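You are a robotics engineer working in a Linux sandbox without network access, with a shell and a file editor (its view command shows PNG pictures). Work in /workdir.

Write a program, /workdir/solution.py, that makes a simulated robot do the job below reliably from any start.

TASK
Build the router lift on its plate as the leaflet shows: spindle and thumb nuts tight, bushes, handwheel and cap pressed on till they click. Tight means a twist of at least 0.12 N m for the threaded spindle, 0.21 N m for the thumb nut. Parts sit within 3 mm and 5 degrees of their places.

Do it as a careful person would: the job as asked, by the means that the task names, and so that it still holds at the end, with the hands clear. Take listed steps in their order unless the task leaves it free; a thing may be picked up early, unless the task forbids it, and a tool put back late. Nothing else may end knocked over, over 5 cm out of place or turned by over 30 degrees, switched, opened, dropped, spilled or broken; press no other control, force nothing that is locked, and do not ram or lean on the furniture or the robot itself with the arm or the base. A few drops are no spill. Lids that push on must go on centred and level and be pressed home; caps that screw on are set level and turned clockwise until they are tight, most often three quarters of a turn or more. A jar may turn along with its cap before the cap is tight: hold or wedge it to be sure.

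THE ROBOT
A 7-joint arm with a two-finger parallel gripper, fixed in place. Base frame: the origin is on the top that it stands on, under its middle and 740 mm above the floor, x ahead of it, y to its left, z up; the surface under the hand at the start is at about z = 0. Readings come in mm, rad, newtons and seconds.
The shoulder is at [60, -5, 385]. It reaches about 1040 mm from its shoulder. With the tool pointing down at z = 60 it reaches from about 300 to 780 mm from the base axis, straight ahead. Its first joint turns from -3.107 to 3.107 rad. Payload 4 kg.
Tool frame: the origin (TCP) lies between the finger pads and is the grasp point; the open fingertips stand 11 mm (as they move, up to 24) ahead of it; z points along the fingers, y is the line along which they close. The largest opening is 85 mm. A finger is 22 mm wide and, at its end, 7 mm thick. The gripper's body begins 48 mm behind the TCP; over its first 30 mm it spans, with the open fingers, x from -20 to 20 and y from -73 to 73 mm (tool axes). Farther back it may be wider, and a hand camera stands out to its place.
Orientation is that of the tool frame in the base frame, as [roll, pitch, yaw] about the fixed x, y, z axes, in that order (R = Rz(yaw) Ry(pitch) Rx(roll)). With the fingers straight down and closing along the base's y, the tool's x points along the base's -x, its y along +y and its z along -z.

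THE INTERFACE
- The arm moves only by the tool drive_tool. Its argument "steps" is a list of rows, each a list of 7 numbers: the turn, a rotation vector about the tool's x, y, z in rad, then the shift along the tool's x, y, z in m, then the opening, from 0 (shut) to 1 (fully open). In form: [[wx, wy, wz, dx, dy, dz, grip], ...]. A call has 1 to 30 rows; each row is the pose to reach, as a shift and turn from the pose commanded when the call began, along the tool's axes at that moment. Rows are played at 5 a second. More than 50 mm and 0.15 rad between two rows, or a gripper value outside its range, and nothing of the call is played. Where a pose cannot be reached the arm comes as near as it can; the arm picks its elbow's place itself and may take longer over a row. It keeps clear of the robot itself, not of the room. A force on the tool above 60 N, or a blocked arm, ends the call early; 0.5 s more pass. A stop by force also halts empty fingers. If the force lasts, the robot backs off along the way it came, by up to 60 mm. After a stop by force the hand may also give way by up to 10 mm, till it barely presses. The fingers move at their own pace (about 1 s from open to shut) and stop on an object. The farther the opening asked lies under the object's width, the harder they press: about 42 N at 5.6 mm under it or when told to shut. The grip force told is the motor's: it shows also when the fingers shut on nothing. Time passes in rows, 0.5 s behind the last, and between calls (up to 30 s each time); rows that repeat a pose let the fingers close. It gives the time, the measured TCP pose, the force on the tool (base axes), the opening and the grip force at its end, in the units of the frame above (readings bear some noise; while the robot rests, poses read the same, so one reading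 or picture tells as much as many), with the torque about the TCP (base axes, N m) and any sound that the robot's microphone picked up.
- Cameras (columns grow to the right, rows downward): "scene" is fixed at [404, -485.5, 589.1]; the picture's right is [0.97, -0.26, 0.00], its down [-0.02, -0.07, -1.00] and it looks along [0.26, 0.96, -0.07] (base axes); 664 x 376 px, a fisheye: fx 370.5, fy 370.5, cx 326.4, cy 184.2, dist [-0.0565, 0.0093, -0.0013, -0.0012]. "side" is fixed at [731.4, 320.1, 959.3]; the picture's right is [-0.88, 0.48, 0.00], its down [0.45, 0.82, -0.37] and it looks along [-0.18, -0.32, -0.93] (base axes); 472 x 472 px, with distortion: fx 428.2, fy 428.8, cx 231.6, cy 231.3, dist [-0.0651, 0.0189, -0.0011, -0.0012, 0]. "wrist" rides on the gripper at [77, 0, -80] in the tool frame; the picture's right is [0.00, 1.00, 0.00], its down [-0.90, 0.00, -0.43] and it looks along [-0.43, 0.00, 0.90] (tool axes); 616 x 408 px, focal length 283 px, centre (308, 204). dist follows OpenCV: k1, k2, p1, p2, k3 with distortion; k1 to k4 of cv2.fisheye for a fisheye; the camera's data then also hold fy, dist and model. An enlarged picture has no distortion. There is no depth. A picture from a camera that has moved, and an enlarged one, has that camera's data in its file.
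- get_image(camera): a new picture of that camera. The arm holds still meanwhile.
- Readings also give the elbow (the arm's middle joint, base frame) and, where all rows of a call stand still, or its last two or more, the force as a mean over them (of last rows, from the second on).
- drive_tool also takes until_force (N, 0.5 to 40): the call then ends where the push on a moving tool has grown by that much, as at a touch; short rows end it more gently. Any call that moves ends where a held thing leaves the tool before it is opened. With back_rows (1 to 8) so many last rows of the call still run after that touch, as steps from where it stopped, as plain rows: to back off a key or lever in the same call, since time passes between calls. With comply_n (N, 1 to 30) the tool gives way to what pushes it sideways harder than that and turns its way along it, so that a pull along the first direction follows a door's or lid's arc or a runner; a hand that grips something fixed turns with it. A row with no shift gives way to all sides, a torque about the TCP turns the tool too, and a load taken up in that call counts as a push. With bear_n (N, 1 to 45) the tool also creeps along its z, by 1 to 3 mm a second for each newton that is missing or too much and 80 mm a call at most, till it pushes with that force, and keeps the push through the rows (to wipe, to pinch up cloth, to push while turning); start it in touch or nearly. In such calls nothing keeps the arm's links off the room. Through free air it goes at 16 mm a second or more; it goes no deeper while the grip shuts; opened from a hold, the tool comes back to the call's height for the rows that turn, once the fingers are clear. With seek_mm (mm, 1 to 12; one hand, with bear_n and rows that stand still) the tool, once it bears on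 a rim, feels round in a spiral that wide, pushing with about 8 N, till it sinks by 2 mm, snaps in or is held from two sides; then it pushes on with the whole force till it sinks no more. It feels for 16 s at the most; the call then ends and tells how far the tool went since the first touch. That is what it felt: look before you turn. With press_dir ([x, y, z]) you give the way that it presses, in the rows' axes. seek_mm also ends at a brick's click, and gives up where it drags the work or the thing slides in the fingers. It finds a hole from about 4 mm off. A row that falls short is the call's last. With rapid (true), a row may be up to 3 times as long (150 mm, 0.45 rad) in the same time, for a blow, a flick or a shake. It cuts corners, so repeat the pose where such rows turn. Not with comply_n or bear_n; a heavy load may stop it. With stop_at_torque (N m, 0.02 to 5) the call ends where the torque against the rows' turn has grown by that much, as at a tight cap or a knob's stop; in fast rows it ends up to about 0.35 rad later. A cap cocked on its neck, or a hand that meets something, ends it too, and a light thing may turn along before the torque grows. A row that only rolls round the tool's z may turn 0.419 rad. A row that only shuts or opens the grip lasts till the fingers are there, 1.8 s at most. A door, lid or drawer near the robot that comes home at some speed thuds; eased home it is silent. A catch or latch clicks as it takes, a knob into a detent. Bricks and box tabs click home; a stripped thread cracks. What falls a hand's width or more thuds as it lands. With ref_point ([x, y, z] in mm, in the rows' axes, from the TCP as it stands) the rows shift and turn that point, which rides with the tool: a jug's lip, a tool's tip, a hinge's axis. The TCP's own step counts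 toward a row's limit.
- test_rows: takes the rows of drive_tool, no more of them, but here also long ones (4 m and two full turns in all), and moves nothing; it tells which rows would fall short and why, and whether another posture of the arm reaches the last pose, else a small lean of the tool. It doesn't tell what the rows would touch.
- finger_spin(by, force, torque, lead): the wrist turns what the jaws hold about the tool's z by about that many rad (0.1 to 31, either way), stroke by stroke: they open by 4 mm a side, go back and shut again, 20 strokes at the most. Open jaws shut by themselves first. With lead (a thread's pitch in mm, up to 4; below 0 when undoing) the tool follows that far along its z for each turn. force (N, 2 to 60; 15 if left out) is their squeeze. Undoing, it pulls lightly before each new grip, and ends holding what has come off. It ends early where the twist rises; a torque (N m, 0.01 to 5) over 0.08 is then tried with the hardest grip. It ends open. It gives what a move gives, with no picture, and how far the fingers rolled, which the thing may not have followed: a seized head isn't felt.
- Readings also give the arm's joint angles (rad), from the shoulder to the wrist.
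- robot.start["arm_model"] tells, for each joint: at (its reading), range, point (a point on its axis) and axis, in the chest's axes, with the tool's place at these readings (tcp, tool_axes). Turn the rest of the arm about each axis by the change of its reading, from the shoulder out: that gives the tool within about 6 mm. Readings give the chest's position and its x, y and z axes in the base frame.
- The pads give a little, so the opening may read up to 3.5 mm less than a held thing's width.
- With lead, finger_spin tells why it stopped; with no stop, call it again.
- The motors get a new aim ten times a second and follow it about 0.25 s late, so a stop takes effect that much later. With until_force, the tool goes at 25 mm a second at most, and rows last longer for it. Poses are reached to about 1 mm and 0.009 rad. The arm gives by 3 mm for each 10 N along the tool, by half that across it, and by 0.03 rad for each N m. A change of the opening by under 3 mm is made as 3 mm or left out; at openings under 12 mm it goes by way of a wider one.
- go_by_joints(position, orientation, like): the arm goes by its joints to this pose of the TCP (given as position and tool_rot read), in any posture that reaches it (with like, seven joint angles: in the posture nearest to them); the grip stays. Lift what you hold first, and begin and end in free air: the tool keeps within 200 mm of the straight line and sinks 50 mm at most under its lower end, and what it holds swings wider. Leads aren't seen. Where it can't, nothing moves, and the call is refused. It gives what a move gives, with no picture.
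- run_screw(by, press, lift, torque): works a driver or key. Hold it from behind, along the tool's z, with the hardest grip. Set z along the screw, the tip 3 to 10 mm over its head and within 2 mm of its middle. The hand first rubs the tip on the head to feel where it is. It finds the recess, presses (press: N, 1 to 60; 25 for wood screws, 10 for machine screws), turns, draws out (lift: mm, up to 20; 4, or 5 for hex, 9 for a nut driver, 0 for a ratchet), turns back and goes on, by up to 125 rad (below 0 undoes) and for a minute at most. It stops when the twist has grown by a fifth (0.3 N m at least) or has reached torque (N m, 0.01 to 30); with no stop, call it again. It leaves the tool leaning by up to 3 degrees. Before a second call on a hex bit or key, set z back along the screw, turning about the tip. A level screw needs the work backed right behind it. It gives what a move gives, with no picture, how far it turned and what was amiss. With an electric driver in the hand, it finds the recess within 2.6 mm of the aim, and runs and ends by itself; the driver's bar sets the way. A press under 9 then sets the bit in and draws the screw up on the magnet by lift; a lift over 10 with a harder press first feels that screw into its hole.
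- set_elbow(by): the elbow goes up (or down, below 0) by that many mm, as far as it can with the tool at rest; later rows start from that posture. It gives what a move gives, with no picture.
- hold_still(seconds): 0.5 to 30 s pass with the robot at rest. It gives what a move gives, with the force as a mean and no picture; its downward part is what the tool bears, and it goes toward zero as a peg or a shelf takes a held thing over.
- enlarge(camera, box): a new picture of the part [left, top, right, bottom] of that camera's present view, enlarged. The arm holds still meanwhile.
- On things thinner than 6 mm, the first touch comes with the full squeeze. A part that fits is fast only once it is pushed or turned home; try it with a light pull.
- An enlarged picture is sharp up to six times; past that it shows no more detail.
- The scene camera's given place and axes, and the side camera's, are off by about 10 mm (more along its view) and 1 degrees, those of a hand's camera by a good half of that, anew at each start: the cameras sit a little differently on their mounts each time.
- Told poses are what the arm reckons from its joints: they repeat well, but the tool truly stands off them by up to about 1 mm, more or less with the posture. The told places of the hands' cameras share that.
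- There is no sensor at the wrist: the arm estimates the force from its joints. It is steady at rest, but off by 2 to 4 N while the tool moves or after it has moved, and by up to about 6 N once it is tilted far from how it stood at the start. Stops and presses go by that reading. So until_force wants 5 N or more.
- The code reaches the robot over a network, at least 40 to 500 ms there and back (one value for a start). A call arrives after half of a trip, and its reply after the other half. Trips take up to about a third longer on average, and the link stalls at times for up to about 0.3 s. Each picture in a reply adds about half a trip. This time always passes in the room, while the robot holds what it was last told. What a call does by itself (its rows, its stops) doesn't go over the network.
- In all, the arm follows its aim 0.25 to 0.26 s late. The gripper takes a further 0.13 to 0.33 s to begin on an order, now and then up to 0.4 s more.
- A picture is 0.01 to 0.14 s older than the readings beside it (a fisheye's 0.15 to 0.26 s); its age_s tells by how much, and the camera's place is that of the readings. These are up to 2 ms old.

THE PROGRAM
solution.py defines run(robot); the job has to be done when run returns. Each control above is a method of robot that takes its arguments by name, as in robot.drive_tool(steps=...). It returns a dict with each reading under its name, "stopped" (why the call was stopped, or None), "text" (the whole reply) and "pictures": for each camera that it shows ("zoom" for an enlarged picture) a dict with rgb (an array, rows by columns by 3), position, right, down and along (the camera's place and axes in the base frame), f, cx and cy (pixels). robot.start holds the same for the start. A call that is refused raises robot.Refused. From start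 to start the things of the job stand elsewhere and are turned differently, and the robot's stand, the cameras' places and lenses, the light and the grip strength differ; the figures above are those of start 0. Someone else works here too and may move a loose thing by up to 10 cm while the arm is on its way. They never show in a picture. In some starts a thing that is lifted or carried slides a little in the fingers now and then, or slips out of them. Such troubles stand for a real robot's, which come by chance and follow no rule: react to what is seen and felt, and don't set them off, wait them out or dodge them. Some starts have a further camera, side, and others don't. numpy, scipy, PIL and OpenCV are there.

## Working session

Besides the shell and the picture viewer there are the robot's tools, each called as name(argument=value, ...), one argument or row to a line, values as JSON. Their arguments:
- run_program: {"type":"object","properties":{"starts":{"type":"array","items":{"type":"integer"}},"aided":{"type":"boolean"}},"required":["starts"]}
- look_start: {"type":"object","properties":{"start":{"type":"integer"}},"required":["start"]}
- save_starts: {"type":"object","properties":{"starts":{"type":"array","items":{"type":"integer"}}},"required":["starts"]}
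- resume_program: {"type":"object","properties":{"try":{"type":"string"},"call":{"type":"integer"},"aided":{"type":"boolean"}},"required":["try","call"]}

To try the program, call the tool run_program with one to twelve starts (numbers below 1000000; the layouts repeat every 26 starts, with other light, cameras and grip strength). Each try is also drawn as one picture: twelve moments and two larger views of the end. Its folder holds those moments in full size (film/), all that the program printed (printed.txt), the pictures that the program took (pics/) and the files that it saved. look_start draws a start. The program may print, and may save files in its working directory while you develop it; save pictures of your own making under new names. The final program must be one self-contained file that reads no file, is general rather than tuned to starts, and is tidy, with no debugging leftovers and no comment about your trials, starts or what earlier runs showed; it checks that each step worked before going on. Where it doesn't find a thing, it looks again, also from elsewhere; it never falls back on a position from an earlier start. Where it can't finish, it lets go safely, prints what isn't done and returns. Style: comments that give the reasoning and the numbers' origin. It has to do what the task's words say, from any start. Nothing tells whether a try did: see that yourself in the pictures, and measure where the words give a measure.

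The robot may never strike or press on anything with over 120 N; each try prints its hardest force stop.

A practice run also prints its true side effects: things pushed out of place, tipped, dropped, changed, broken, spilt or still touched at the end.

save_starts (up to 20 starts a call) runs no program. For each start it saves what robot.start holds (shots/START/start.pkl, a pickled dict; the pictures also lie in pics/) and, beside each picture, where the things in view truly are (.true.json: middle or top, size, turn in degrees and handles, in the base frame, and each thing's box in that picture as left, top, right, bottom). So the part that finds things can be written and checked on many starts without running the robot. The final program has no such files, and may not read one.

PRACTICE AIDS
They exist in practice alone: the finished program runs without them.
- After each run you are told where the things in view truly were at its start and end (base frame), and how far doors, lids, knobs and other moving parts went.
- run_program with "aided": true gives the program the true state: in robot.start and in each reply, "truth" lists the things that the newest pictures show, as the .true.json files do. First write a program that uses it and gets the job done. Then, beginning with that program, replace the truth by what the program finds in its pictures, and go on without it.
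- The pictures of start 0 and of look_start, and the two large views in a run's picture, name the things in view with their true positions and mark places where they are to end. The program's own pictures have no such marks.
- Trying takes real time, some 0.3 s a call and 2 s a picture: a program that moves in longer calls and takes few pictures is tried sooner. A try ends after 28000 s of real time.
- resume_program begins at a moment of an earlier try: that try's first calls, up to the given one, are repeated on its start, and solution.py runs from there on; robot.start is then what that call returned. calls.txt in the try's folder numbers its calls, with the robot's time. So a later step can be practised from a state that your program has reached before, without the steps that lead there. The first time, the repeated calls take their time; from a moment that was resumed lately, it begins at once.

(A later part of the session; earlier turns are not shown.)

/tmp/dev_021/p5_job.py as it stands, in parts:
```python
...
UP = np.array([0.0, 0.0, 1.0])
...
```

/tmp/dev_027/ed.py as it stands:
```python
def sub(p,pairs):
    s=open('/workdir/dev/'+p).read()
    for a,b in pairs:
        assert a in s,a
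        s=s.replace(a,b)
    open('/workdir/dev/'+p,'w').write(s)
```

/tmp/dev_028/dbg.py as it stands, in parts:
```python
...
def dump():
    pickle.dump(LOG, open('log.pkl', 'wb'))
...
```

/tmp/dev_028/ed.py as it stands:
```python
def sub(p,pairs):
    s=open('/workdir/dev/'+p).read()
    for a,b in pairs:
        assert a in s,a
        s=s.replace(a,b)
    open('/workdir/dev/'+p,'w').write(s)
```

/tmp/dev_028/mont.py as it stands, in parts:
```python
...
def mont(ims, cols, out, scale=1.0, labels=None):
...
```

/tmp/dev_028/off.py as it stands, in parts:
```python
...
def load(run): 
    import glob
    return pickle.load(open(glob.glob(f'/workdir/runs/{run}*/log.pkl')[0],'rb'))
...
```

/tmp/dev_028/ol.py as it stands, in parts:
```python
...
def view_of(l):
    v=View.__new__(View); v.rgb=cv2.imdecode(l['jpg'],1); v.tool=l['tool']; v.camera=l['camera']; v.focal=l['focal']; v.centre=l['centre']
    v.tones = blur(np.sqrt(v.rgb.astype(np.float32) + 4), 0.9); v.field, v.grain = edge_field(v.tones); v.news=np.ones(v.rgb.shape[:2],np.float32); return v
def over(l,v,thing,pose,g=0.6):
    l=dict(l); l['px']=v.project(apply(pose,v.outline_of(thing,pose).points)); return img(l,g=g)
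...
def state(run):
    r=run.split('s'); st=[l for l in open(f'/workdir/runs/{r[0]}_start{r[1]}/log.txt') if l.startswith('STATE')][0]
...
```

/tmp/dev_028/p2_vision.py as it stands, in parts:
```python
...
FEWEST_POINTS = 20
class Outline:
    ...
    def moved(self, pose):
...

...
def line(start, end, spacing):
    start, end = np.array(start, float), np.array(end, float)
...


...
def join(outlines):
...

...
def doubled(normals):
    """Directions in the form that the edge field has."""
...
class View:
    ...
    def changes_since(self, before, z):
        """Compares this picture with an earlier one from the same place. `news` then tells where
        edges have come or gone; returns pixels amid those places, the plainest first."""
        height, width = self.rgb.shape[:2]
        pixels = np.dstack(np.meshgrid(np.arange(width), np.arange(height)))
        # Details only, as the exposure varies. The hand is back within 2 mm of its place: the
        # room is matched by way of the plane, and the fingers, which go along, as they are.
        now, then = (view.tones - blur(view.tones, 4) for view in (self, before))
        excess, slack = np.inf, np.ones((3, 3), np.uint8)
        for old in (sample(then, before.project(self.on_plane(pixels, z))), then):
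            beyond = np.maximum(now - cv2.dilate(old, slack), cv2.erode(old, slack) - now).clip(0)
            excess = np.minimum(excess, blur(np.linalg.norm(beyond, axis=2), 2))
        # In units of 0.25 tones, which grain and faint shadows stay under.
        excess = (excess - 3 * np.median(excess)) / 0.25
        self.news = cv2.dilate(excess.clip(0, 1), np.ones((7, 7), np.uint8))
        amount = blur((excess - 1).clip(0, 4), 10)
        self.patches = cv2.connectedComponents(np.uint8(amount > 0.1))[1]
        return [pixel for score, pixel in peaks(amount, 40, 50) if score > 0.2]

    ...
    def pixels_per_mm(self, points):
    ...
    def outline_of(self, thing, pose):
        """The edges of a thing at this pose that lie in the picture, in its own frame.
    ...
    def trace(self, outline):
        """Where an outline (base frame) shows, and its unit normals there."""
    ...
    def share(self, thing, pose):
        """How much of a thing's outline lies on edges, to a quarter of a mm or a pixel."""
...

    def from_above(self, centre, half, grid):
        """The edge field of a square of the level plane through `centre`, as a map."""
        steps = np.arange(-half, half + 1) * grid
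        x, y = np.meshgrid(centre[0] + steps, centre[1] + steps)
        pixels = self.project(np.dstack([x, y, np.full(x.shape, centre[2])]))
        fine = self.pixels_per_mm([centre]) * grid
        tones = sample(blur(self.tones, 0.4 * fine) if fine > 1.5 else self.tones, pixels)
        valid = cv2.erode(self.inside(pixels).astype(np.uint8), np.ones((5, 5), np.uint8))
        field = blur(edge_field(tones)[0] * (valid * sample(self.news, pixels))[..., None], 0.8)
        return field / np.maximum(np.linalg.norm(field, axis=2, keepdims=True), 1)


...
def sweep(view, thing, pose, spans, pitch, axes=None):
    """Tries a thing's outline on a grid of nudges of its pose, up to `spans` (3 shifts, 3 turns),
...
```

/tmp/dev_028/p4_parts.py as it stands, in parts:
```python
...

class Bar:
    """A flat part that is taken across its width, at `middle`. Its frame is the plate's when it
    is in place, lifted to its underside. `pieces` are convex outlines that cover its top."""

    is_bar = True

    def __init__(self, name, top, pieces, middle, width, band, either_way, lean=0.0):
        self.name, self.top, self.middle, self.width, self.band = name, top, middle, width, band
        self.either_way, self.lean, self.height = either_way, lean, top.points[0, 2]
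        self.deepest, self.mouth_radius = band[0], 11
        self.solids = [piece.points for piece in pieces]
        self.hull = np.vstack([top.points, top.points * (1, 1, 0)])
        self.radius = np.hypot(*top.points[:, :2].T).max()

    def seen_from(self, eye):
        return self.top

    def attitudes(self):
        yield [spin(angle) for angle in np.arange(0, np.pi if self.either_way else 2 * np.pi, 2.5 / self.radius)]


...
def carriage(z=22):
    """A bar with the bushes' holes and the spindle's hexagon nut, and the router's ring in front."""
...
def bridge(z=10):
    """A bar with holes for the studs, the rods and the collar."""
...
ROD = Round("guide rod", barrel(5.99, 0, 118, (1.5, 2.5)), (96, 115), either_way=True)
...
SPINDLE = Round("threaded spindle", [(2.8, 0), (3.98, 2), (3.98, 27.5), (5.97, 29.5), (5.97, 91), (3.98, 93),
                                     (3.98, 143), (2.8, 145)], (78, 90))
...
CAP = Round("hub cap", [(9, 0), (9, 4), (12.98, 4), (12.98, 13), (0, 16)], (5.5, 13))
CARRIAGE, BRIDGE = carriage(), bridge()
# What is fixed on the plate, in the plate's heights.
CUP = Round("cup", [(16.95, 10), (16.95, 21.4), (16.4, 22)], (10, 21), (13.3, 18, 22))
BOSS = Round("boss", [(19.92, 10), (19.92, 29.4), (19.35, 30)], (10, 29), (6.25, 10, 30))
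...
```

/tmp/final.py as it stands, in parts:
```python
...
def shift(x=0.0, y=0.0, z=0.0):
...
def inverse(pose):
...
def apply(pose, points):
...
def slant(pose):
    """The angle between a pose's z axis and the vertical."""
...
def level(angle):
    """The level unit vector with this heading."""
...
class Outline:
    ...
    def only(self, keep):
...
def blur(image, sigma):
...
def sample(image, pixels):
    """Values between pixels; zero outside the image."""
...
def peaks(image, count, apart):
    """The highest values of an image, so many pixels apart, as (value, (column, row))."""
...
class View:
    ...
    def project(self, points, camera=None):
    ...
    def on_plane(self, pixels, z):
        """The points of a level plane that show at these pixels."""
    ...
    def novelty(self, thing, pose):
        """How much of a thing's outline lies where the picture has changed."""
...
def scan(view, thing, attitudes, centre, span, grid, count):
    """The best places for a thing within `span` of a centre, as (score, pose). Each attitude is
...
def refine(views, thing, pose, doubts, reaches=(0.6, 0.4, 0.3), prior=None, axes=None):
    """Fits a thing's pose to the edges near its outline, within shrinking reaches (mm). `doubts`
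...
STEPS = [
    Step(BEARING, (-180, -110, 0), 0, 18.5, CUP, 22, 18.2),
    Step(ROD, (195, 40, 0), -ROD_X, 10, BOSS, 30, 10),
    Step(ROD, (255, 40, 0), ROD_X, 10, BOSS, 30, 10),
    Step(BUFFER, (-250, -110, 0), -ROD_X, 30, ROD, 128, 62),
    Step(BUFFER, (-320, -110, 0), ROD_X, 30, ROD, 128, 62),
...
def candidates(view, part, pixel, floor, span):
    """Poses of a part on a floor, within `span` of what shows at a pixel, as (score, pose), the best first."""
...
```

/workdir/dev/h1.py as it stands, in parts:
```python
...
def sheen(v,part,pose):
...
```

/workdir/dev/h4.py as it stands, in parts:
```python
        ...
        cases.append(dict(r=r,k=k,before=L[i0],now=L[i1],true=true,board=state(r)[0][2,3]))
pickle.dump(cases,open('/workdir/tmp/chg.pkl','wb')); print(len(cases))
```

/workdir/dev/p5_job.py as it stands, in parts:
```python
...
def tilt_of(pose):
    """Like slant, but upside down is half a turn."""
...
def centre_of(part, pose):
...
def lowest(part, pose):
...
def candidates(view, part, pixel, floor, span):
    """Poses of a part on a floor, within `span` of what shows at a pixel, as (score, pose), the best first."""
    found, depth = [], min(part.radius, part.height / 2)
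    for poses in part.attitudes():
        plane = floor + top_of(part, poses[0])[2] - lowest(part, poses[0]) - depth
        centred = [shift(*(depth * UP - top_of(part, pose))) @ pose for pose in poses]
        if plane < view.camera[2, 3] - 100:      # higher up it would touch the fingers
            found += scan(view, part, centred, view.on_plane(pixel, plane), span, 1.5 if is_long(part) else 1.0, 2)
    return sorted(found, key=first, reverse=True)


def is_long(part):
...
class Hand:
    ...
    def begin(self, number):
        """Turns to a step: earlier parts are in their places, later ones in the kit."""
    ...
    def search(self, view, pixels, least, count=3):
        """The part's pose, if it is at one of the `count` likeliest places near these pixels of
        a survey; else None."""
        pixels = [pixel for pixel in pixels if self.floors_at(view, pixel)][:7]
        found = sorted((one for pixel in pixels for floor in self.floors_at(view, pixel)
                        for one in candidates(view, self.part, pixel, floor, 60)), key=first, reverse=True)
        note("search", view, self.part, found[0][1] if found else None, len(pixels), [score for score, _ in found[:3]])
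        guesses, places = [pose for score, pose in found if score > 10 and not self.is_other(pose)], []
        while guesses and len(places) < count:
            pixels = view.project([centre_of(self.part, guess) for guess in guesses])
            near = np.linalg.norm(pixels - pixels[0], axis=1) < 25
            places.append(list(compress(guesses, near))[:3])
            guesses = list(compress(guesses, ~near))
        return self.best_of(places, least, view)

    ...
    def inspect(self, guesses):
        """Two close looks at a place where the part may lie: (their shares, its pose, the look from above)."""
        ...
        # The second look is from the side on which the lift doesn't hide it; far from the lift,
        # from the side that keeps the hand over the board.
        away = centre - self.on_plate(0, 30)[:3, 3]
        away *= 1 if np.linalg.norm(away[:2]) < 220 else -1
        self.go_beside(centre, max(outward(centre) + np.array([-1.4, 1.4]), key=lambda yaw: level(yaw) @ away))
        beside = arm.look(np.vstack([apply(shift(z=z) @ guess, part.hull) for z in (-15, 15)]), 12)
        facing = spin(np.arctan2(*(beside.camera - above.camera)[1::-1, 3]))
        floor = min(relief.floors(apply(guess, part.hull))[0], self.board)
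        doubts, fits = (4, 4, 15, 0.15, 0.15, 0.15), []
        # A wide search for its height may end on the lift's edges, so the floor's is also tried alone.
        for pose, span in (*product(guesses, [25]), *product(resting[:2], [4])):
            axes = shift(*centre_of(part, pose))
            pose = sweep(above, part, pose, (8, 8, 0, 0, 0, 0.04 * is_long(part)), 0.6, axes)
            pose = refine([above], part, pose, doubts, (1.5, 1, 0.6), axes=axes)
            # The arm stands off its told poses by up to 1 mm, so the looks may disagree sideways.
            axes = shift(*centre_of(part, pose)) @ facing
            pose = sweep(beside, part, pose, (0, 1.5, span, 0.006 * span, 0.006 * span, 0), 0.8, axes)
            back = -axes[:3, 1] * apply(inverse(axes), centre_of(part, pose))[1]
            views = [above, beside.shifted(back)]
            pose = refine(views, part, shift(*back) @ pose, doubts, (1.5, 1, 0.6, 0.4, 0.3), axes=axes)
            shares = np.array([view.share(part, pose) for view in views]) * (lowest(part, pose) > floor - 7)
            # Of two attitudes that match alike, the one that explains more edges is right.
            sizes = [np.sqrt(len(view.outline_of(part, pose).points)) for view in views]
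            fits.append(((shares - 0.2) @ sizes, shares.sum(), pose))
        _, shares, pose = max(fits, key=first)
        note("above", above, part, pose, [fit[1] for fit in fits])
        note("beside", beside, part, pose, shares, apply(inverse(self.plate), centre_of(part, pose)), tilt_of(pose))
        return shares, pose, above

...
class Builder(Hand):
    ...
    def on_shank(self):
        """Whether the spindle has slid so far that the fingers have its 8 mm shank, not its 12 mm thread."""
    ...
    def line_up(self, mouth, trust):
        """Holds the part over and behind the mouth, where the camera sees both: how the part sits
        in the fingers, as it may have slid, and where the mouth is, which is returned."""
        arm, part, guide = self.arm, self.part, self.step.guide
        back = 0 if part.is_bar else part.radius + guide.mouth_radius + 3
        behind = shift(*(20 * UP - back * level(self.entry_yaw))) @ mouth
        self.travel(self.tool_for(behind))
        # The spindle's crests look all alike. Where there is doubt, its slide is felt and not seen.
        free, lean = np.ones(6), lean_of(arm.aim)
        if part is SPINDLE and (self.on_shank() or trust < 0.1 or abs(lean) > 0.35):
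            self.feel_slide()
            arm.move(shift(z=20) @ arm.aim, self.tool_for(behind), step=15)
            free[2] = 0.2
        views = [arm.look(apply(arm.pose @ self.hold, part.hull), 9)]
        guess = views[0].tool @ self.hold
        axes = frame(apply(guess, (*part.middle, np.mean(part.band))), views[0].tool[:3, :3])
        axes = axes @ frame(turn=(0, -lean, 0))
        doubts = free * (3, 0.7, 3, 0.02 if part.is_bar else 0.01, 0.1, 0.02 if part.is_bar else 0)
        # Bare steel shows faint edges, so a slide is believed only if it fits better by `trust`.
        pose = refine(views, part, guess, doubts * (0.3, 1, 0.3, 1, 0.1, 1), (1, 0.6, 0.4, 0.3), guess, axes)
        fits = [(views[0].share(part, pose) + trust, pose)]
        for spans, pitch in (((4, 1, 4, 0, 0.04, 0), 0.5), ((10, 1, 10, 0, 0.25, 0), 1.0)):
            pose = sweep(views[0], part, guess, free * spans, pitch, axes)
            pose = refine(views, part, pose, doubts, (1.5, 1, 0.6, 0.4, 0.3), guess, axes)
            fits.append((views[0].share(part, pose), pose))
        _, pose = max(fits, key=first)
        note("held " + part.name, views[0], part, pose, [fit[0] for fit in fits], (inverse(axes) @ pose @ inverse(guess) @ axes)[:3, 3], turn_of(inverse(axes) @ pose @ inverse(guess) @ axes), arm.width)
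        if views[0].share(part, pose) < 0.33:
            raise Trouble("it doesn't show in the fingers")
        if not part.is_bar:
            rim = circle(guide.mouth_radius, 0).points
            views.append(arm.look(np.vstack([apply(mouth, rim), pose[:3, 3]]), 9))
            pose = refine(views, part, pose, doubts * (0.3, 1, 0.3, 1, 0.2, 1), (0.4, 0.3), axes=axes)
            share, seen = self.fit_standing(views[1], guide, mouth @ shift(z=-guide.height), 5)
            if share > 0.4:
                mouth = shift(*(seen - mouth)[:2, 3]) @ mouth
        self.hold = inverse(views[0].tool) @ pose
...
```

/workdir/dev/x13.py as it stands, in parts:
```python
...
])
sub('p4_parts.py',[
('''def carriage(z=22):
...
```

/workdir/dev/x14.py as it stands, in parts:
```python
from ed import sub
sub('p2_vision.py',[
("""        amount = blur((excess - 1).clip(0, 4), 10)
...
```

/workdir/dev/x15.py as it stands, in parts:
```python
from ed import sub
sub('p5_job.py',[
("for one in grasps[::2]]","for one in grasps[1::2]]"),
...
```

View /workdir/tmp/m.png

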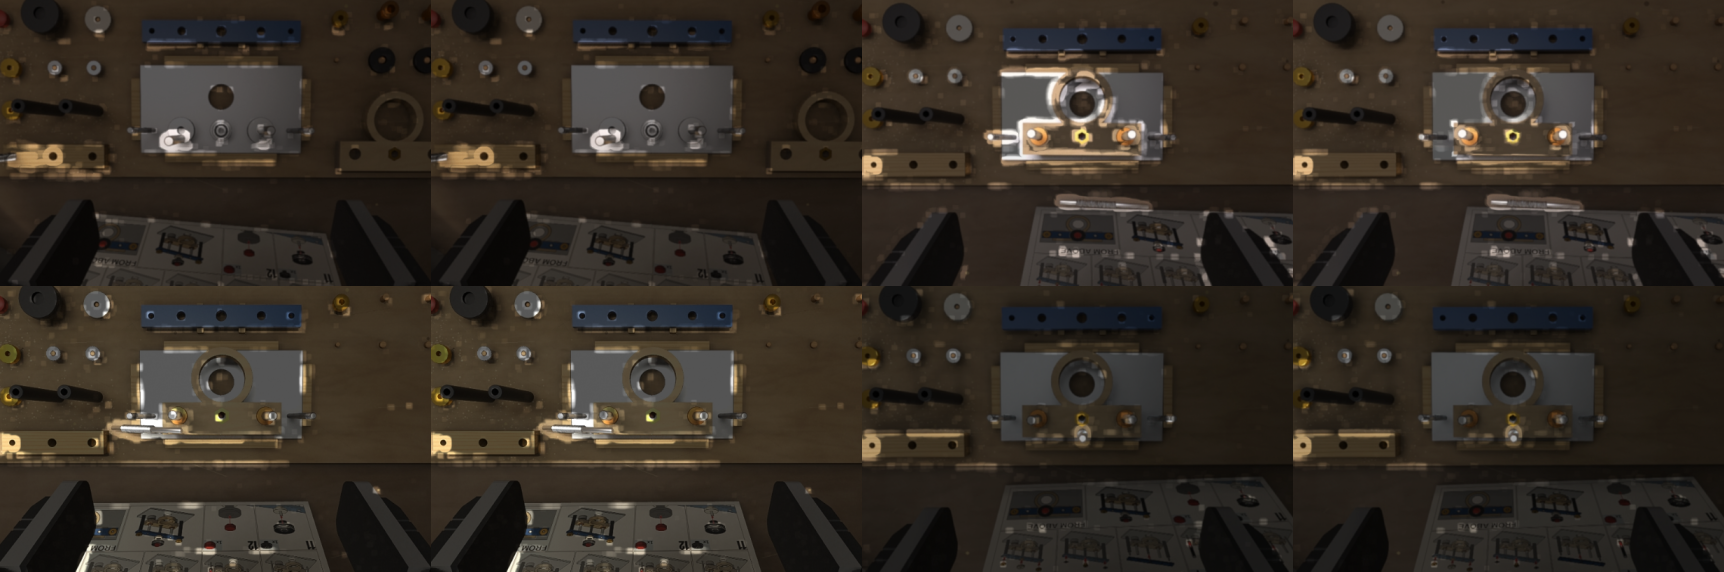

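```bash
cd /workdir/dev; cat > h5.py <<'EOF'
exec(open('ol.py').read())
import pickle
def changes2(self, before, z, d, q):
    height, width = self.rgb.shape[:2]
    pixels = np.dstack(np.meshgrid(np.arange(width), np.arange(height)))
    now, then = (view.tones - blur(view.tones, 4) for view in (self, before))
    excess, slack = np.inf, np.ones((3, 3), np.uint8); P=before.project(self.on_plane(pixels, z))
    for old in (*(sample(then, P+w) for w in ([(0,0),(d,0),(-d,0),(0,d),(0,-d)] if d else [(0,0)])), then):
        hi,lo=cv2.dilate(old, slack),cv2.erode(old, slack)
        beyond = (np.maximum(now - hi, lo - now)-q*np.maximum(hi,-lo)).clip(0)
        excess = np.minimum(excess, blur(np.linalg.norm(beyond, axis=2), 2))
    excess = (excess - 3 * np.median(excess)) / 0.25
    self.news = cv2.dilate(excess.clip(0, 1), np.ones((7, 7), np.uint8))
    amount = blur((excess - 1).clip(0, 4), 10)
    return [pixel for score, pixel in peaks(amount, 40, 50) if score > 0.2]
ims=[]; R={}
V=((0,0),(2,0),(2,0.25),(2,0.5))
for c in pickle.load(open('/workdir/tmp/chg.pkl','rb')):
    b,v=view_of(c['before']),view_of(c['now']); part=STEPS[c['k']].part
    for d in V:
        px=changes2(v,b,c['board'],*d); row=[len(px),v.news.mean()*100,np.nan,np.nan]
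        if c['true'] is not None and (c['r'],c['k']) not in (('027s110',5),('027s107',2),('029s138',8)):
            H=v.project(apply(c['true'],part.hull)); D=[np.linalg.norm(H-p,axis=1).min() for p in px]
            row[2:]=next((i for i,x in enumerate(D) if x<30),9),v.novelty(part,c['true'])
        R.setdefault(d,[]).append(row)
        if d[1] and (c['r'],c['k']) in(('029s138',8),('029s130',2),('029s140',8),('027s104',13)): ims.append(cv2.resize((v.rgb*(0.35+0.65*v.news[...,None])).astype(np.uint8)[150:650,230:985],(616,408)))
for d in V:
    A=np.array(R[d]); print(d,np.nanmean(A,0),'ranks>0',A[A[:,2]>0,2],'low nov',np.sort(A[:,3])[:8])
mont(ims,4,'/workdir/tmp/m.png',0.7,['']*len(ims))
EOF
time python3 h5.py
```

```text
(0, 0) [7.139 4.026 0.075 0.988] ranks>0 [1. 1. 1. 1.] low nov [0.581 0.948 0.95  0.972 0.979 0.979 0.979 0.983]
(2, 0) [5.875 3.399 0.057 0.983] ranks>0 [1. 1. 1.] low nov [0.581 0.831 0.869 0.952 0.957 0.974 0.976 0.982]
(2, 0.25) [4.264 3.381 0.075 0.975] ranks>0 [1. 1. 1. 1.] low nov [0.553 0.795 0.823 0.852 0.896 0.952 0.957 0.965]
(2, 0.5) [3.403 3.267 0.038 0.963] ranks>0 [1. 1.] low nov [0.522 0.777 0.79  0.802 0.844 0.899 0.918 0.927]
real	1m25.767s
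user	1m25.496s
sys	0m4.075s
```

View /workdir/tmp/m.png

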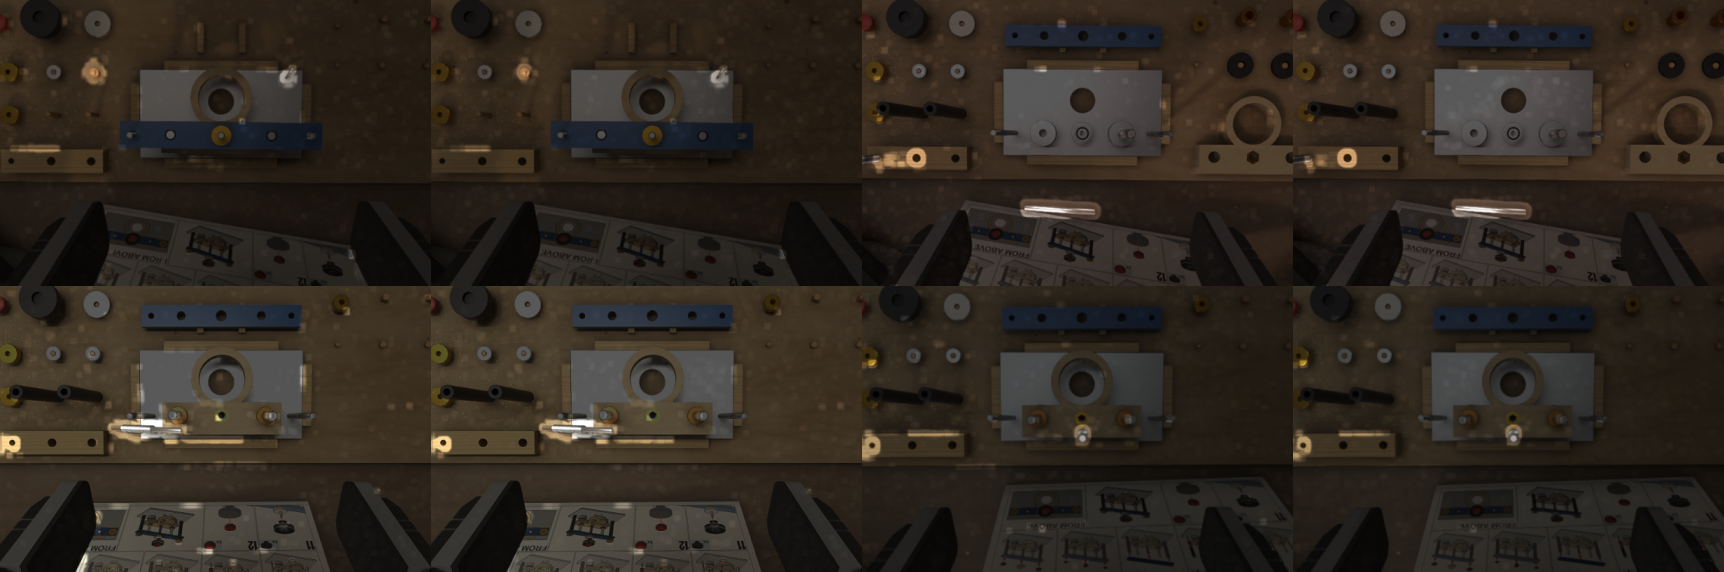

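```bash
cd /workdir/dev; cat > /tmp/e3.py <<'EOF'
from ed import sub
sub('p2_vision.py',[
('''        # Details only, as the exposure varies. The hand is back within 2 mm of its place: the
        # room is matched by way of the plane, and the fingers, which go along, as they are.
''','''        # Details only, as the exposure varies. The hand is back within 2 mm of its place: the room
        # is matched by way of the plane, give or take the plate's play, and the fingers, which go
        # along, as they are. The sharpness varies too, so an edge may gain or lose a third.
'''),
('''        excess, slack = np.inf, np.ones((3, 3), np.uint8)
        for old in (sample(then, before.project(self.on_plane(pixels, z))), then):
            beyond = np.maximum(now - cv2.dilate(old, slack), cv2.erode(old, slack) - now).clip(0)
''','''        excess, slack, there = np.inf, np.ones((3, 3), np.uint8), before.project(self.on_plane(pixels, z))
        for old in [sample(then, there + play) for play in ((0, 0), (2, 0), (-2, 0), (0, 2), (0, -2))] + [then]:
            high, low = cv2.dilate(old, slack), cv2.erode(old, slack)
            beyond = (np.maximum(now - high, low - now) - np.maximum(high, -low) / 3).clip(0)
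'''),
('''    def from_above(self, centre, half, grid):
''','''    def agreement(self, thing, pose):
        """How well the picture's shading runs the way of a thing's lines, from -1 to 1."""
        outline = self.outline_of(thing, pose).moved(pose)
        if len(outline.points) < FEWEST_POINTS:
            return 0.0
        pixels, normals = self.trace(outline)
        field = blur(self.field, 0.5 * self.pixels_per_mm(outline.points))
        return float((sample(field, pixels) * doubled(normals)).sum(1).mean())

    def from_above(self, centre, half, grid):
'''),
])
sub('p4_parts.py',[
('''class Bar:
''','''class Sheen:
    """The inside of a long steel part's outline. Its flanks show but faintly, and any straight edge
    passes for them; but highlights run all along it, and a thread's crests across it.
    `usual` is the least agreement with these lines that the part itself shows."""

    def __init__(self, part, usual):
        self.part, self.usual = part, usual

    def seen_from(self, eye):
        pieces = []
        for (radius, low), (above, high) in zip(self.part.profile, self.part.profile[1:]):
            for angle in np.arctan2(eye[1], eye[0]) + np.array([-0.85, -0.3, 0.3, 0.85]) if radius == above else ():
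                pieces.append(line(radius * level(angle) + low * UP, radius * level(angle) + high * UP, 3))
                if self.part is SPINDLE and radius == self.part.radius:
                    pieces[-1].tangents[:] = level(angle + np.pi / 2)
        return join(pieces)


class Bar:
'''),
('''CARRIAGE, BRIDGE = carriage(), bridge()
''','''CARRIAGE, BRIDGE = carriage(), bridge()
SHEENS = {ROD: Sheen(ROD, 0.45), SPINDLE: Sheen(SPINDLE, 0.25)}
'''),
])
sub('p5_job.py',[
('''            axes = shift(*centre_of(part, pose))
            pose = sweep(above, part, pose, (8, 8, 0, 0, 0, 0.04 * is_long(part)), 0.6, axes)
''','''            axes, sheen = shift(*centre_of(part, pose)), SHEENS.get(part) if slant(pose) > 0.5 else None
            shown = part if sheen is None else BOTH(part, sheen)
            pose = sweep(above, shown, pose, (8, 8, 0, 0, 0, 0.04 * is_long(part)), 0.6, axes)
'''),
('''            pose = sweep(beside, part, pose, (0, 1.5''','''            pose = sweep(beside, shown, pose, (0, 1.5'''),
('''            # Of two attitudes that match alike''','''            if sheen:
                shares *= np.clip(np.mean([view.agreement(sheen, pose) for view in views]) / sheen.usual, 0, 1)
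            # Of two attitudes that match alike'''),
("if score > 10 and","if score > 5 and"),
('''        if part is SPINDLE and (self.on_shank() or trust < 0.1 or abs(lean) > 0.35):
''','''        felt = part is SPINDLE and (self.on_shank() or trust < 0.1 or abs(lean) > 0.35)
        if felt:
'''),
("            free[2] = 0.2\n","            free[2], trust = 0.2, 3 * trust\n"),
("        if views[0].share(part, pose) < 0.33:\n","        if views[0].share(part, pose) < 0.33 and not felt:\n"),
])
EOF
PYTHONPATH=. python3 /tmp/e3.py
cat > h6.py <<'EOF'
exec(open('ol.py').read())
import re,time,pickle,sys
cv2.setNumThreads(1)
def note(*a): pass
class BOTH:
    def __init__(s,*t): s.t=t
    def seen_from(s,eye): return join(t.seen_from(eye) for t in s.t)
class Arm2:
    clicked=False
    def look(s,*a): return s.views.pop(0)
class H(Builder):
    def survey(self,x=0): return None
    def go_above(self,*a): pass
    def go_beside(self,*a): pass
def leaflet_in(v,plate): return LEAF
C=[('029s130',2,46,44),('029s130',2,54,None),('029s130',2,67,None),('029s130',2,84,None),('029s138',8,110,108),('029s138',8,126,None),('027s107',2,86,None),('029s134',8,117,None),('029s135',8,119,None),('029s133',8,110,None)]
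out=[]
for r,k,i,g in C[int(sys.argv[1])::2]:
    L=load(r); plate,_=state(r); LEAF=[l for l in L if l['tag']=='leaflet'][0]['pose']; a=Arm2(); b=H(a,plate); b.begin(k); va,vb=view_of(L[i-1]),view_of(L[i]); a.views=[va,vb]; t=time.time()
    sh,p,_=b.inspect([L[g or i]['pose']]); print(r,i,b.part.name,'was',np.round(L[i]['values'][0],2),L[i]['values'][1].round(),round(L[i]['values'][2],2),'now',round(sh,2),apply(inverse(plate),centre_of(b.part,p)).round(),round(tilt_of(p),2),round(time.time()-t),flush=True)
    out+=[(over(L[i-1],va,b.part,p),f'{r} {i}'),(over(L[i],vb,b.part,p),f'{sh:.2f}')]
pickle.dump(out,open(f'/workdir/tmp/o{sys.argv[1]}.pkl','wb'))
EOF
cat > h6m.py <<'EOF'
import pickle; from mont import mont
o=sum((pickle.load(open(f'/workdir/tmp/o{i}.pkl','rb')) for i in (0,1)),[]); mont([x[0] for x in o],6,'/workdir/tmp/m.png',0.48,[x[1] for x in o])
EOF
export OMP_NUM_THREADS=1; time (python3 h6.py 0 & python3 h6.py 1; wait); python3 h6m.py
```

```text
029s130 46 guide rod was 0.9 [ 39. 132. -15.] 1.57 now 0.91 [ 38. 132.  -8.] 1.39 5
029s130 54 guide rod was 1.06 [ 38. 132.  -3.] 1.76 now 0.95 [ 38. 133. -14.] 1.57 5
029s130 84 guide rod was 0.97 [ 13. 114. -15.] 1.53 now 0.93 [ 15. 113. -16.] 1.57 4
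029s130 67 guide rod was 0.97 [ 39. 134.  -4.] 1.39 now 1.21 [ 37. 126. -15.] 1.57 5
029s138 110 threaded spindle was 0.59 [46. 45. 26.] 1.24 now 0.11 [44. 32. 50.] 1.92 9
029s138 126 threaded spindle was 0.69 [53. 29. 49.] 1.25 now 0.14 [53. 32. 43.] 2.21 11
027s107 86 guide rod was 1.37 [ 29. -48.  27.] 1.36 now 1.29 [ 29. -48.  28.] 1.36 4
029s134 117 threaded spindle was 0.72 [-50. 122. -12.] 1.61 now 0.72 [-50. 123. -11.] 1.58 9
029s135 119 threaded spindle was 0.75 [ 72. 159.  -7.] 1.61 now 0.87 [ 72. 154. -14.] 1.6 9
029s133 110 threaded spindle was 0.84 [ 66. -72.  32.] 2.0 now 0.82 [ 66. -72.  32.] 2.01 9
real	0m38.487s
user	1m8.333s
sys	0m2.365s
```

View /workdir/tmp/m.png

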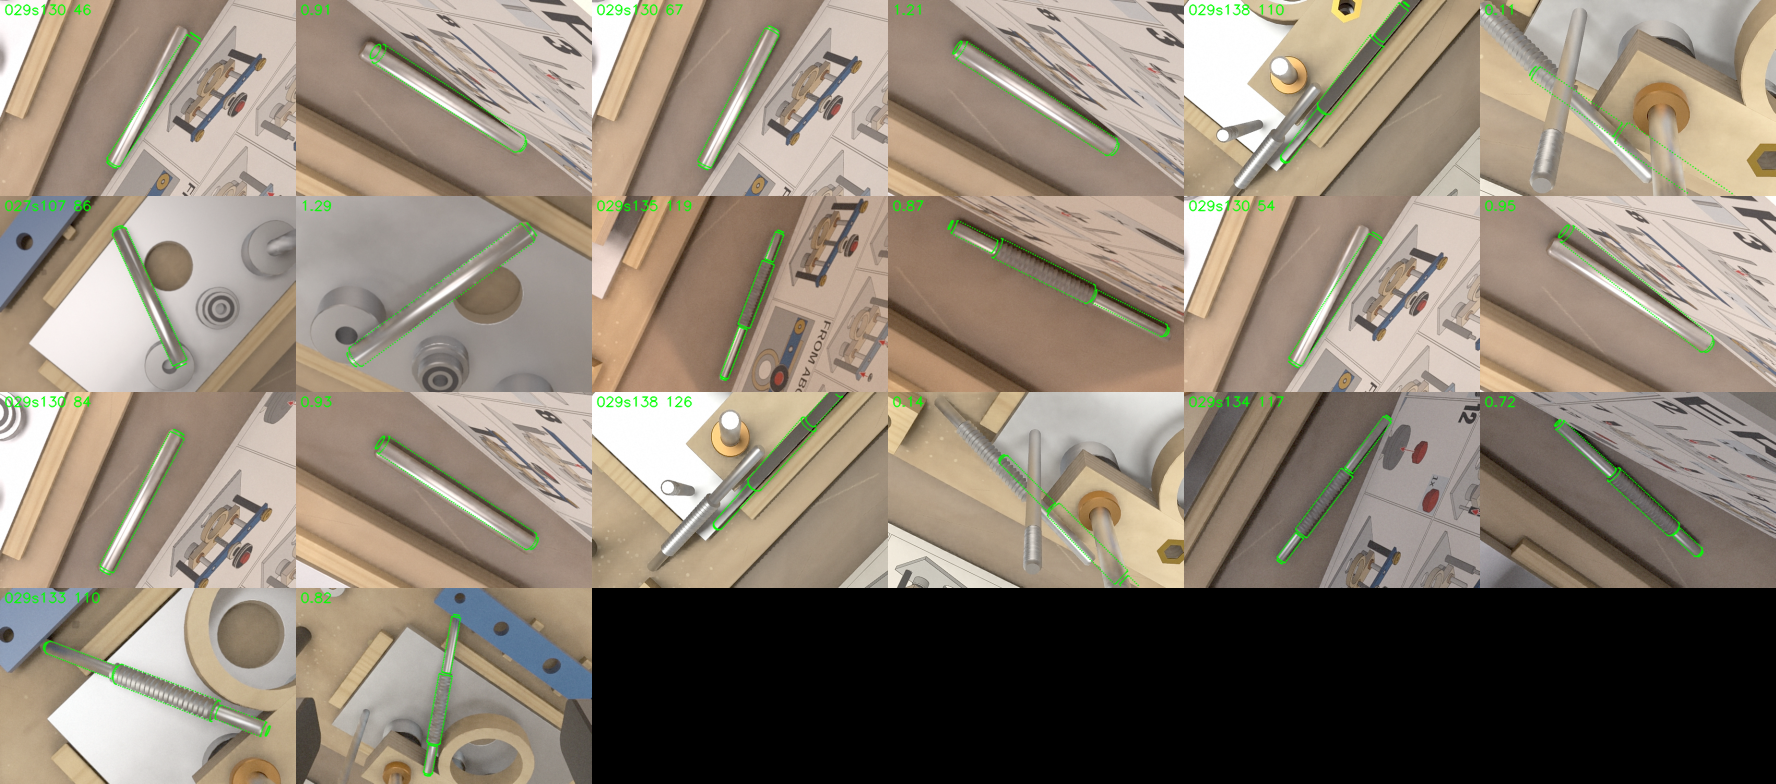

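```bash
cd /workdir/dev; cat > /tmp/e4.py <<'EOF'
from ed import sub
sub('p4_parts.py',[
('''    """The inside of a long steel part's outline. Its flanks show but faintly, and any straight edge
    passes for them; but highlights run all along it, and a thread's crests across it.
    `usual` is the least agreement with these lines that the part itself shows."""
''','''    """A long steel part's outline, and lines inside it. Its flanks show but faintly, and any straight
    edge passes for them; but highlights run all along it, and a thread's crests across it.
    `usual` is the least agreement with all these lines that the lying part shows."""
'''),
("        pieces = []\n        for (radius, low), (above, high) in zip(self.part.profile","        pieces = [self.part.seen_from(eye)]\n        for (radius, low), (above, high) in zip(self.part.profile"),
])
sub('p5_job.py',[
('''            axes, sheen = shift(*centre_of(part, pose)), SHEENS.get(part) if slant(pose) > 0.5 else None
            shown = part if sheen is None else BOTH(part, sheen)
''','''            axes = shift(*centre_of(part, pose))
'''),
("        doubts, fits = (4, 4, 15, 0.15, 0.15, 0.15), []\n","        doubts, fits, shown = (4, 4, 15, 0.15, 0.15, 0.15), [], SHEENS.get(part, part)\n"),
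('''            if sheen:
                shares *= np.clip(np.mean([view.agreement(sheen, pose) for view in views]) / sheen.usual, 0, 1)
''','''            if part in SHEENS and slant(pose) > 0.5:
                shares *= np.clip(np.mean([view.agreement(shown, pose) for view in views]) / shown.usual, 0, 1)
'''),
('''            found += scan(view, part, centred, view.on_plane(pixel, plane), span, 1.5 if is_long(part) else 1.0, 2)
''','''            found += scan(view, SHEENS.get(part, part), centred, view.on_plane(pixel, plane), span, grid, 2)
'''),
("    found, depth = [], min(part.radius, part.height / 2)\n","    found, depth, grid = [], min(part.radius, part.height / 2), 1.5 if is_long(part) else 1.0\n"),
])
EOF
PYTHONPATH=. python3 /tmp/e4.py
cat > h7.py <<'EOF'
exec(open('ol.py').read())
import pickle
data=pickle.load(open('/workdir/tmp/long.pkl','rb'))
for name,ks,part in (('rod',(1,2),ROD),('spindle',(8,),SPINDLE)):
    D=[d for d in data if d['k'] in ks and slant(d['beside']['pose'])>0.5 and d['shares']>0.55]
    for d in D: d['a']=np.mean([view_of(d[x]).agreement(SHEENS[part],d['beside']['pose']) for x in ('above','beside')])
    if part is ROD: print([(d['r'][1:],d['i'],round(d['shares'],2),round(d['a'],2)) for d in sorted(D,key=lambda d:d['a']) if d['r']!='029s130' or d['where'][0]<60 and d['where'][1]<120 and d['i']>160])
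    else:
        print('true',np.sort([d['a'] for d in D if sum(d['sheen'])>0.35]).round(2)); print('false',np.sort([d['a'] for d in D if sum(d['sheen'])<=0.35]).round(2)[-25:])
EOF
python3 h7.py;  export OMP_NUM_THREADS=1; time (python3 h6.py 0 & python3 h6.py 1; wait)
```

```text
[('26s83', 66, np.float64(0.66), np.float64(0.12)), ('26s83', 41, np.float64(1.12), np.float64(0.25)), ('26s83', 52, np.float64(1.06), np.float64(0.27)), ('26s83', 45, np.float64(1.09), np.float64(0.28)), ('26s83', 64, np.float64(1.03), np.float64(0.29)), ('27s105', 30, np.float64(0.71), np.float64(0.3)), ('27s107', 45, np.float64(0.86), np.float64(0.34)), ('26s83', 54, np.float64(1.02), np.float64(0.39)), ('29s130', 169, np.float64(0.63), np.float64(0.4)), ('27s107', 61, np.float64(1.12), np.float64(0.4)), ('26s83', 61, np.float64(1.1), np.float64(0.4)), ('27s107', 54, np.float64(1.15), np.float64(0.41)), ('26s83', 59, np.float64(0.82), np.float64(0.42)), ('27s107', 66, np.float64(1.16), np.float64(0.42)), ('27s107', 99, np.float64(0.72), np.float64(0.42)), ('26s83', 57, np.float64(0.61), np.float64(0.45)), ('27s107', 59, np.float64(1.19), np.float64(0.46)), ('29s130', 174, np.float64(1.26), np.float64(0.46)), ('26s83', 43, np.float64(1.04), np.float64(0.46)), ('26s83', 50, np.float64(0.99), np.float64(0.47)), ('27s107', 97, np.float64(1.24), np.float64(0.47)), ('26s83', 68, np.float64(1.23), np.float64(0.48)), ('27s107', 83, np.float64(0.94), np.float64(0.49)), ('27s107', 43, np.float64(1.11), np.float64(0.5)), ('27s107', 68, np.float64(1.37), np.float64(0.51)), ('27s107', 56, np.float64(1.13), np.float64(0.51)), ('27s107', 52, np.float64(0.9), np.float64(0.52)), ('27s107', 92, np.float64(1.12), np.float64(0.52)), ('27s107', 78, np.float64(1.46), np.float64(0.54)), ('27s107', 95, np.float64(1.17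), np.float64(0.54)), ('27s107', 73, np.float64(1.5), np.float64(0.54)), ('29s130', 161, np.float64(0.97), np.float64(0.6)), ('27s107', 86, np.float64(1.37), np.float64(0.61)), ('27s107', 63, np.float64(0.89), np.float64(0.61)), ('26s87', 29, np.float64(1.51), np.float64(0.65))]
true [0.14 0.2  0.24 0.24 0.25 0.25 0.26 0.26 0.27 0.28 0.28 0.28 0.29 0.3  0.31 0.31 0.31 0.31 0.31 0.32 0.32 0.32 0.33 0.33 0.33 0.33 0.33 0.33 0.34 0.34 0.34 0.35 0.35 0.36 0.37 0.38 0.38 0.38 0.39
 0.39 0.39 0.4  0.41 0.42 0.42 0.42 0.43 0.44 0.44 0.45 0.45 0.45 0.46 0.46 0.46 0.47 0.5  0.51 0.51]
false [0.23 0.23 0.23 0.24 0.24 0.26 0.26 0.26 0.26 0.26 0.26 0.26 0.26 0.26 0.26 0.27 0.27 0.27 0.27 0.27 0.28 0.29 0.29 0.29 0.33]
029s130 54 guide rod was 1.06 [ 38. 132.  -3.] 1.76 now 0.85 [ 38. 132.  -7.] 1.75 5
029s130 46 guide rod was 0.9 [ 39. 132. -15.] 1.57 now 0.94 [ 37. 133. -13.] 1.57 5
029s130 84 guide rod was 0.97 [ 13. 114. -15.] 1.53 now 0.92 [ 15. 113. -16.] 1.57 4
029s130 67 guide rod was 0.97 [ 39. 134.  -4.] 1.39 now 1.21 [ 37. 126. -14.] 1.57 4
029s138 126 threaded spindle was 0.69 [53. 29. 49.] 1.25 now 0.7 [78. 29. 52.] 2.17 10
029s138 110 threaded spindle was 0.59 [46. 45. 26.] 1.24 now 0.38 [51. 31. 13.] 1.48 10
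027s107 86 guide rod was 1.37 [ 29. -48.  27.] 1.36 now 1.29 [ 29. -48.  28.] 1.36 4
029s134 117 threaded spindle was 0.72 [-50. 122. -12.] 1.61 now 0.72 [-50. 123. -11.] 1.58 11
029s135 119 threaded spindle was 0.75 [ 72. 159.  -7.] 1.61 now 0.88 [ 73. 154. -15.] 1.6 10
029s133 110 threaded spindle was 0.84 [ 66. -72.  32.] 2.0 now 0.54 [ 67. -74.  36.] 2.02 27
real	0m57.332s
user	1m28.513s
sys	0m2.491s
```

```bash
cd /workdir/dev; cat > h8.py <<'EOF'
exec(open('ol.py').read())
L=load('029s130'); plate,_=state('029s130'); va,vb=view_of(L[45]),view_of(L[46]); part=ROD; S=SHEENS[ROD]
class In:
    def seen_from(s,eye):
        o=S.seen_from(eye); n=len(part.seen_from(eye).points); return o.only(np.arange(len(o.points))>=n)
def desc(p):
    q=inverse(plate)@p; return f"c {centre_of(part,q).round(1)} yaw {np.arctan2(q[1,2],q[0,2])%np.pi:.3f} tilt {tilt_of(q):.2f} sh {va.share(part,p):.2f} {vb.share(part,p):.2f} both {va.agreement(S,p):.2f} {vb.agreement(S,p):.2f} in {va.agreement(In(),p):.2f} {vb.agreement(In(),p):.2f}"
g=L[44]['pose']; print('guess',desc(g)); c=centre_of(part,g)
for s,p in candidates(va,part,va.project(c),0,20)[:6]: print(round(s),desc(p))
for th,n in ((part,'edge'),(S,'both'),(In(),'in')):
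    p=sweep(va,th,g,(10,10,0,0,0,0.2),0.8,shift(*c)); print(n,desc(p))
    p=refine([va],part,p,(4,4,15,.15,.15,.15),(1.5,1,.6),axes=shift(*centre_of(part,p))); print('  ref',desc(p))
EOF
python3 h8.py
```

```text
guess c [ 37.5 128.6 -13.4] yaw 3.105 tilt 1.57 sh 0.09 0.13 both 0.59 0.50 in 0.95 0.70
140 c [ 37.5 128.6 -13.4] yaw 3.084 tilt 1.57 sh 0.22 0.11 both 0.59 0.48 in 0.93 0.71
126 c [ 37.6 128.5   1. ] yaw 3.093 tilt 1.31 sh 0.27 0.16 both 0.57 0.30 in 0.94 0.33
125 c [ 31.2 128.6 -13.4] yaw 3.084 tilt 1.57 sh 0.07 0.23 both 0.47 0.46 in 0.87 0.72
106 c [ 35.5 132.8   1. ] yaw 2.983 tilt 1.31 sh 0.32 0.10 both 0.59 0.28 in 0.56 0.40
94 c [ 41.9 128.5  14. ] yaw 3.100 tilt 1.05 sh 0.20 0.11 both 0.48 0.13 in 0.86 0.15
93 c [ 35.5 128.5  14. ] yaw 3.100 tilt 1.05 sh 0.14 0.11 both 0.46 0.13 in 0.92 0.16
edge c [ 39.  132.2 -13.4] yaw 2.980 tilt 1.57 sh 0.44 0.32 both 0.65 0.55 in 0.56 0.52
  ref c [ 39.9 131.8   1.7] yaw 2.985 tilt 1.83 sh 0.47 0.02 both 0.65 0.25 in 0.56 0.45
both c [ 39.  132.2 -13.4] yaw 2.968 tilt 1.57 sh 0.31 0.25 both 0.64 0.54 in 0.56 0.52
  ref c [ 38.6 132.3 -11.3] yaw 2.981 tilt 1.72 sh 0.48 0.16 both 0.66 0.50 in 0.57 0.68
in c [ 36.5 128.6 -13.4] yaw 3.091 tilt 1.57 sh 0.18 0.19 both 0.60 0.50 in 0.97 0.71
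  ref c [ 36.3 129.3  -9.5] yaw 3.084 tilt 1.47 sh 0.34 0.16 both 0.61 0.43 in 0.76 0.62
```

```bash
cd /workdir/dev; cat > /tmp/e5.py <<'EOF'
from ed import sub
sub('p4_parts.py',[
('''    """A long steel part's outline, and lines inside it. Its flanks show but faintly, and any straight
    edge passes for them; but highlights run all along it, and a thread's crests across it.
    `usual` is the least agreement with all these lines that the lying part shows."""

    def __init__(self, part, usual):
        self.part, self.usual = part, usual
''','''    """Lines inside the outline of a long steel part that lies. Its flanks show but faintly, and any
    straight edge passes for them; but highlights run all along it, and a thread's crests across it.
    `worth` brings the agreement with these lines to the scale of an outline's share."""

    def __init__(self, part, worth):
        self.part, self.worth = part, worth
'''),
("        pieces = [self.part.seen_from(eye)]\n","        pieces = []\n"),
("Sheen(ROD, 0.45), SPINDLE: Sheen(SPINDLE, 0.25)","Sheen(ROD, 0.75), SPINDLE: Sheen(SPINDLE, 1.5)"),
])
sub('p5_job.py',[
('''            axes = shift(*centre_of(part, pose))
            pose = sweep(above, shown, pose, (8, 8, 0, 0, 0, 0.04 * is_long(part)), 0.6, axes)
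''','''            axes, sheen = shift(*centre_of(part, pose)), slant(pose) > 0.5 and SHEENS.get(part)
            pose = sweep(above, sheen or part, pose, (8, 8, 0, 0, 0, 0.12 if sheen else 0.04 * is_long(part)), 0.6, axes)
'''),
(", fits, shown = (4, 4, 15, 0.15, 0.15, 0.15), [], SHEENS.get(part, part)\n",", fits = (4, 4, 15, 0.15, 0.15, 0.15), []\n"),
("sweep(beside, shown, pose","sweep(beside, sheen or part, pose"),
('''            shares = np.array([view.share(part, pose) for view in views]) * (lowest(part, pose) > floor - 7)
            if part in SHEENS and slant(pose) > 0.5:
                shares *= np.clip(np.mean([view.agreement(shown, pose) for view in views]) / shown.usual, 0, 1)
''','''            shares = np.array([view.share(part, pose) for view in views])
            if sheen:
                shares = 0.45 * shares + [sheen.worth * view.agreement(sheen, pose) for view in views]
            shares *= lowest(part, pose) > floor - 7
'''),
('''            found += scan(view, SHEENS.get(part, part), centred, view.on_plane(pixel, plane), span, grid, 2)
''','''            found += scan(view, part, centred, view.on_plane(pixel, plane), span, 1.5 if is_long(part) else 1.0, 2)
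'''),
("    found, depth, grid = [], min(part.radius, part.height / 2), 1.5 if is_long(part) else 1.0\n","    found, depth = [], min(part.radius, part.height / 2)\n"),
])
EOF
PYTHONPATH=. python3 /tmp/e5.py
sed -i "s/^C=\[\(.*\)\]$/C=[\1,('029s130',2,174,None),('026s87',1,29,None),('029s139',8,138,None),('027s114',8,129,None),('027s107',2,78,None),('027s105',1,32,None)]/" h6.py
export OMP_NUM_THREADS=1; time (python3 h6.py 0 & python3 h6.py 1; wait); sed -i 's/,6,/,8,/; s/0.48/0.37/' h6m.py; python3 h6m.py
```

```text
029s130 54 guide rod was 1.06 [ 38. 132.  -3.] 1.76 now 1.54 [ 37. 129. -11.] 1.49 4
029s130 46 guide rod was 0.9 [ 39. 132. -15.] 1.57 now 1.46 [ 37. 129. -12.] 1.55 4
029s130 84 guide rod was 0.97 [ 13. 114. -15.] 1.53 now 1.63 [ 16. 113. -12.] 1.56 4
029s130 67 guide rod was 0.97 [ 39. 134.  -4.] 1.39 now 1.55 [ 37. 129. -11.] 1.57 4
029s138 126 threaded spindle was 0.69 [53. 29. 49.] 1.25 now 0.55 [49. 36.  8.] 1.53 8
029s138 110 threaded spindle was 0.59 [46. 45. 26.] 1.24 now 0.67 [54. 32. 60.] 2.17 8
027s107 86 guide rod was 1.37 [ 29. -48.  27.] 1.36 now 1.25 [ 27. -51.  25.] 1.36 4
029s134 117 threaded spindle was 0.72 [-50. 122. -12.] 1.61 now 1.25 [-49. 123. -12.] 1.58 8
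029s135 119 threaded spindle was 0.75 [ 72. 159.  -7.] 1.61 now 1.42 [ 72. 154. -11.] 1.57 8
029s133 110 threaded spindle was 0.84 [ 66. -72.  32.] 2.0 now 1.35 [ 65. -72.  36.] 1.91 8
029s130 174 guide rod was 1.26 [  -2. -216.    4.] 1.58 now 1.07 [  -3. -215.    4.] 1.63 4
026s87 29 guide rod was 1.51 [27. -1. 17.] 1.58 now 1.32 [27. -1. 16.] 1.58 4
029s139 138 threaded spindle was 0.76 [   0. -214.    3.] 1.52 now 1.49 [   0. -215.    1.] 1.54 8
027s114 129 threaded spindle was 0.96 [ 41.  86. -14.] 1.55 now 1.29 [ 41.  86. -15.] 1.58 8
027s107 78 guide rod was 1.46 [ 6. 41. 10.] 1.57 now 1.27 [18. 46.  3.] 1.57 4
027s105 32 guide rod was 1.87 [-48.  11.  89.] 0.0 now 1.84 [-48.  11.  89.] 0.0 4
real	0m47.300s
user	1m28.799s
sys	0m1.749s
```

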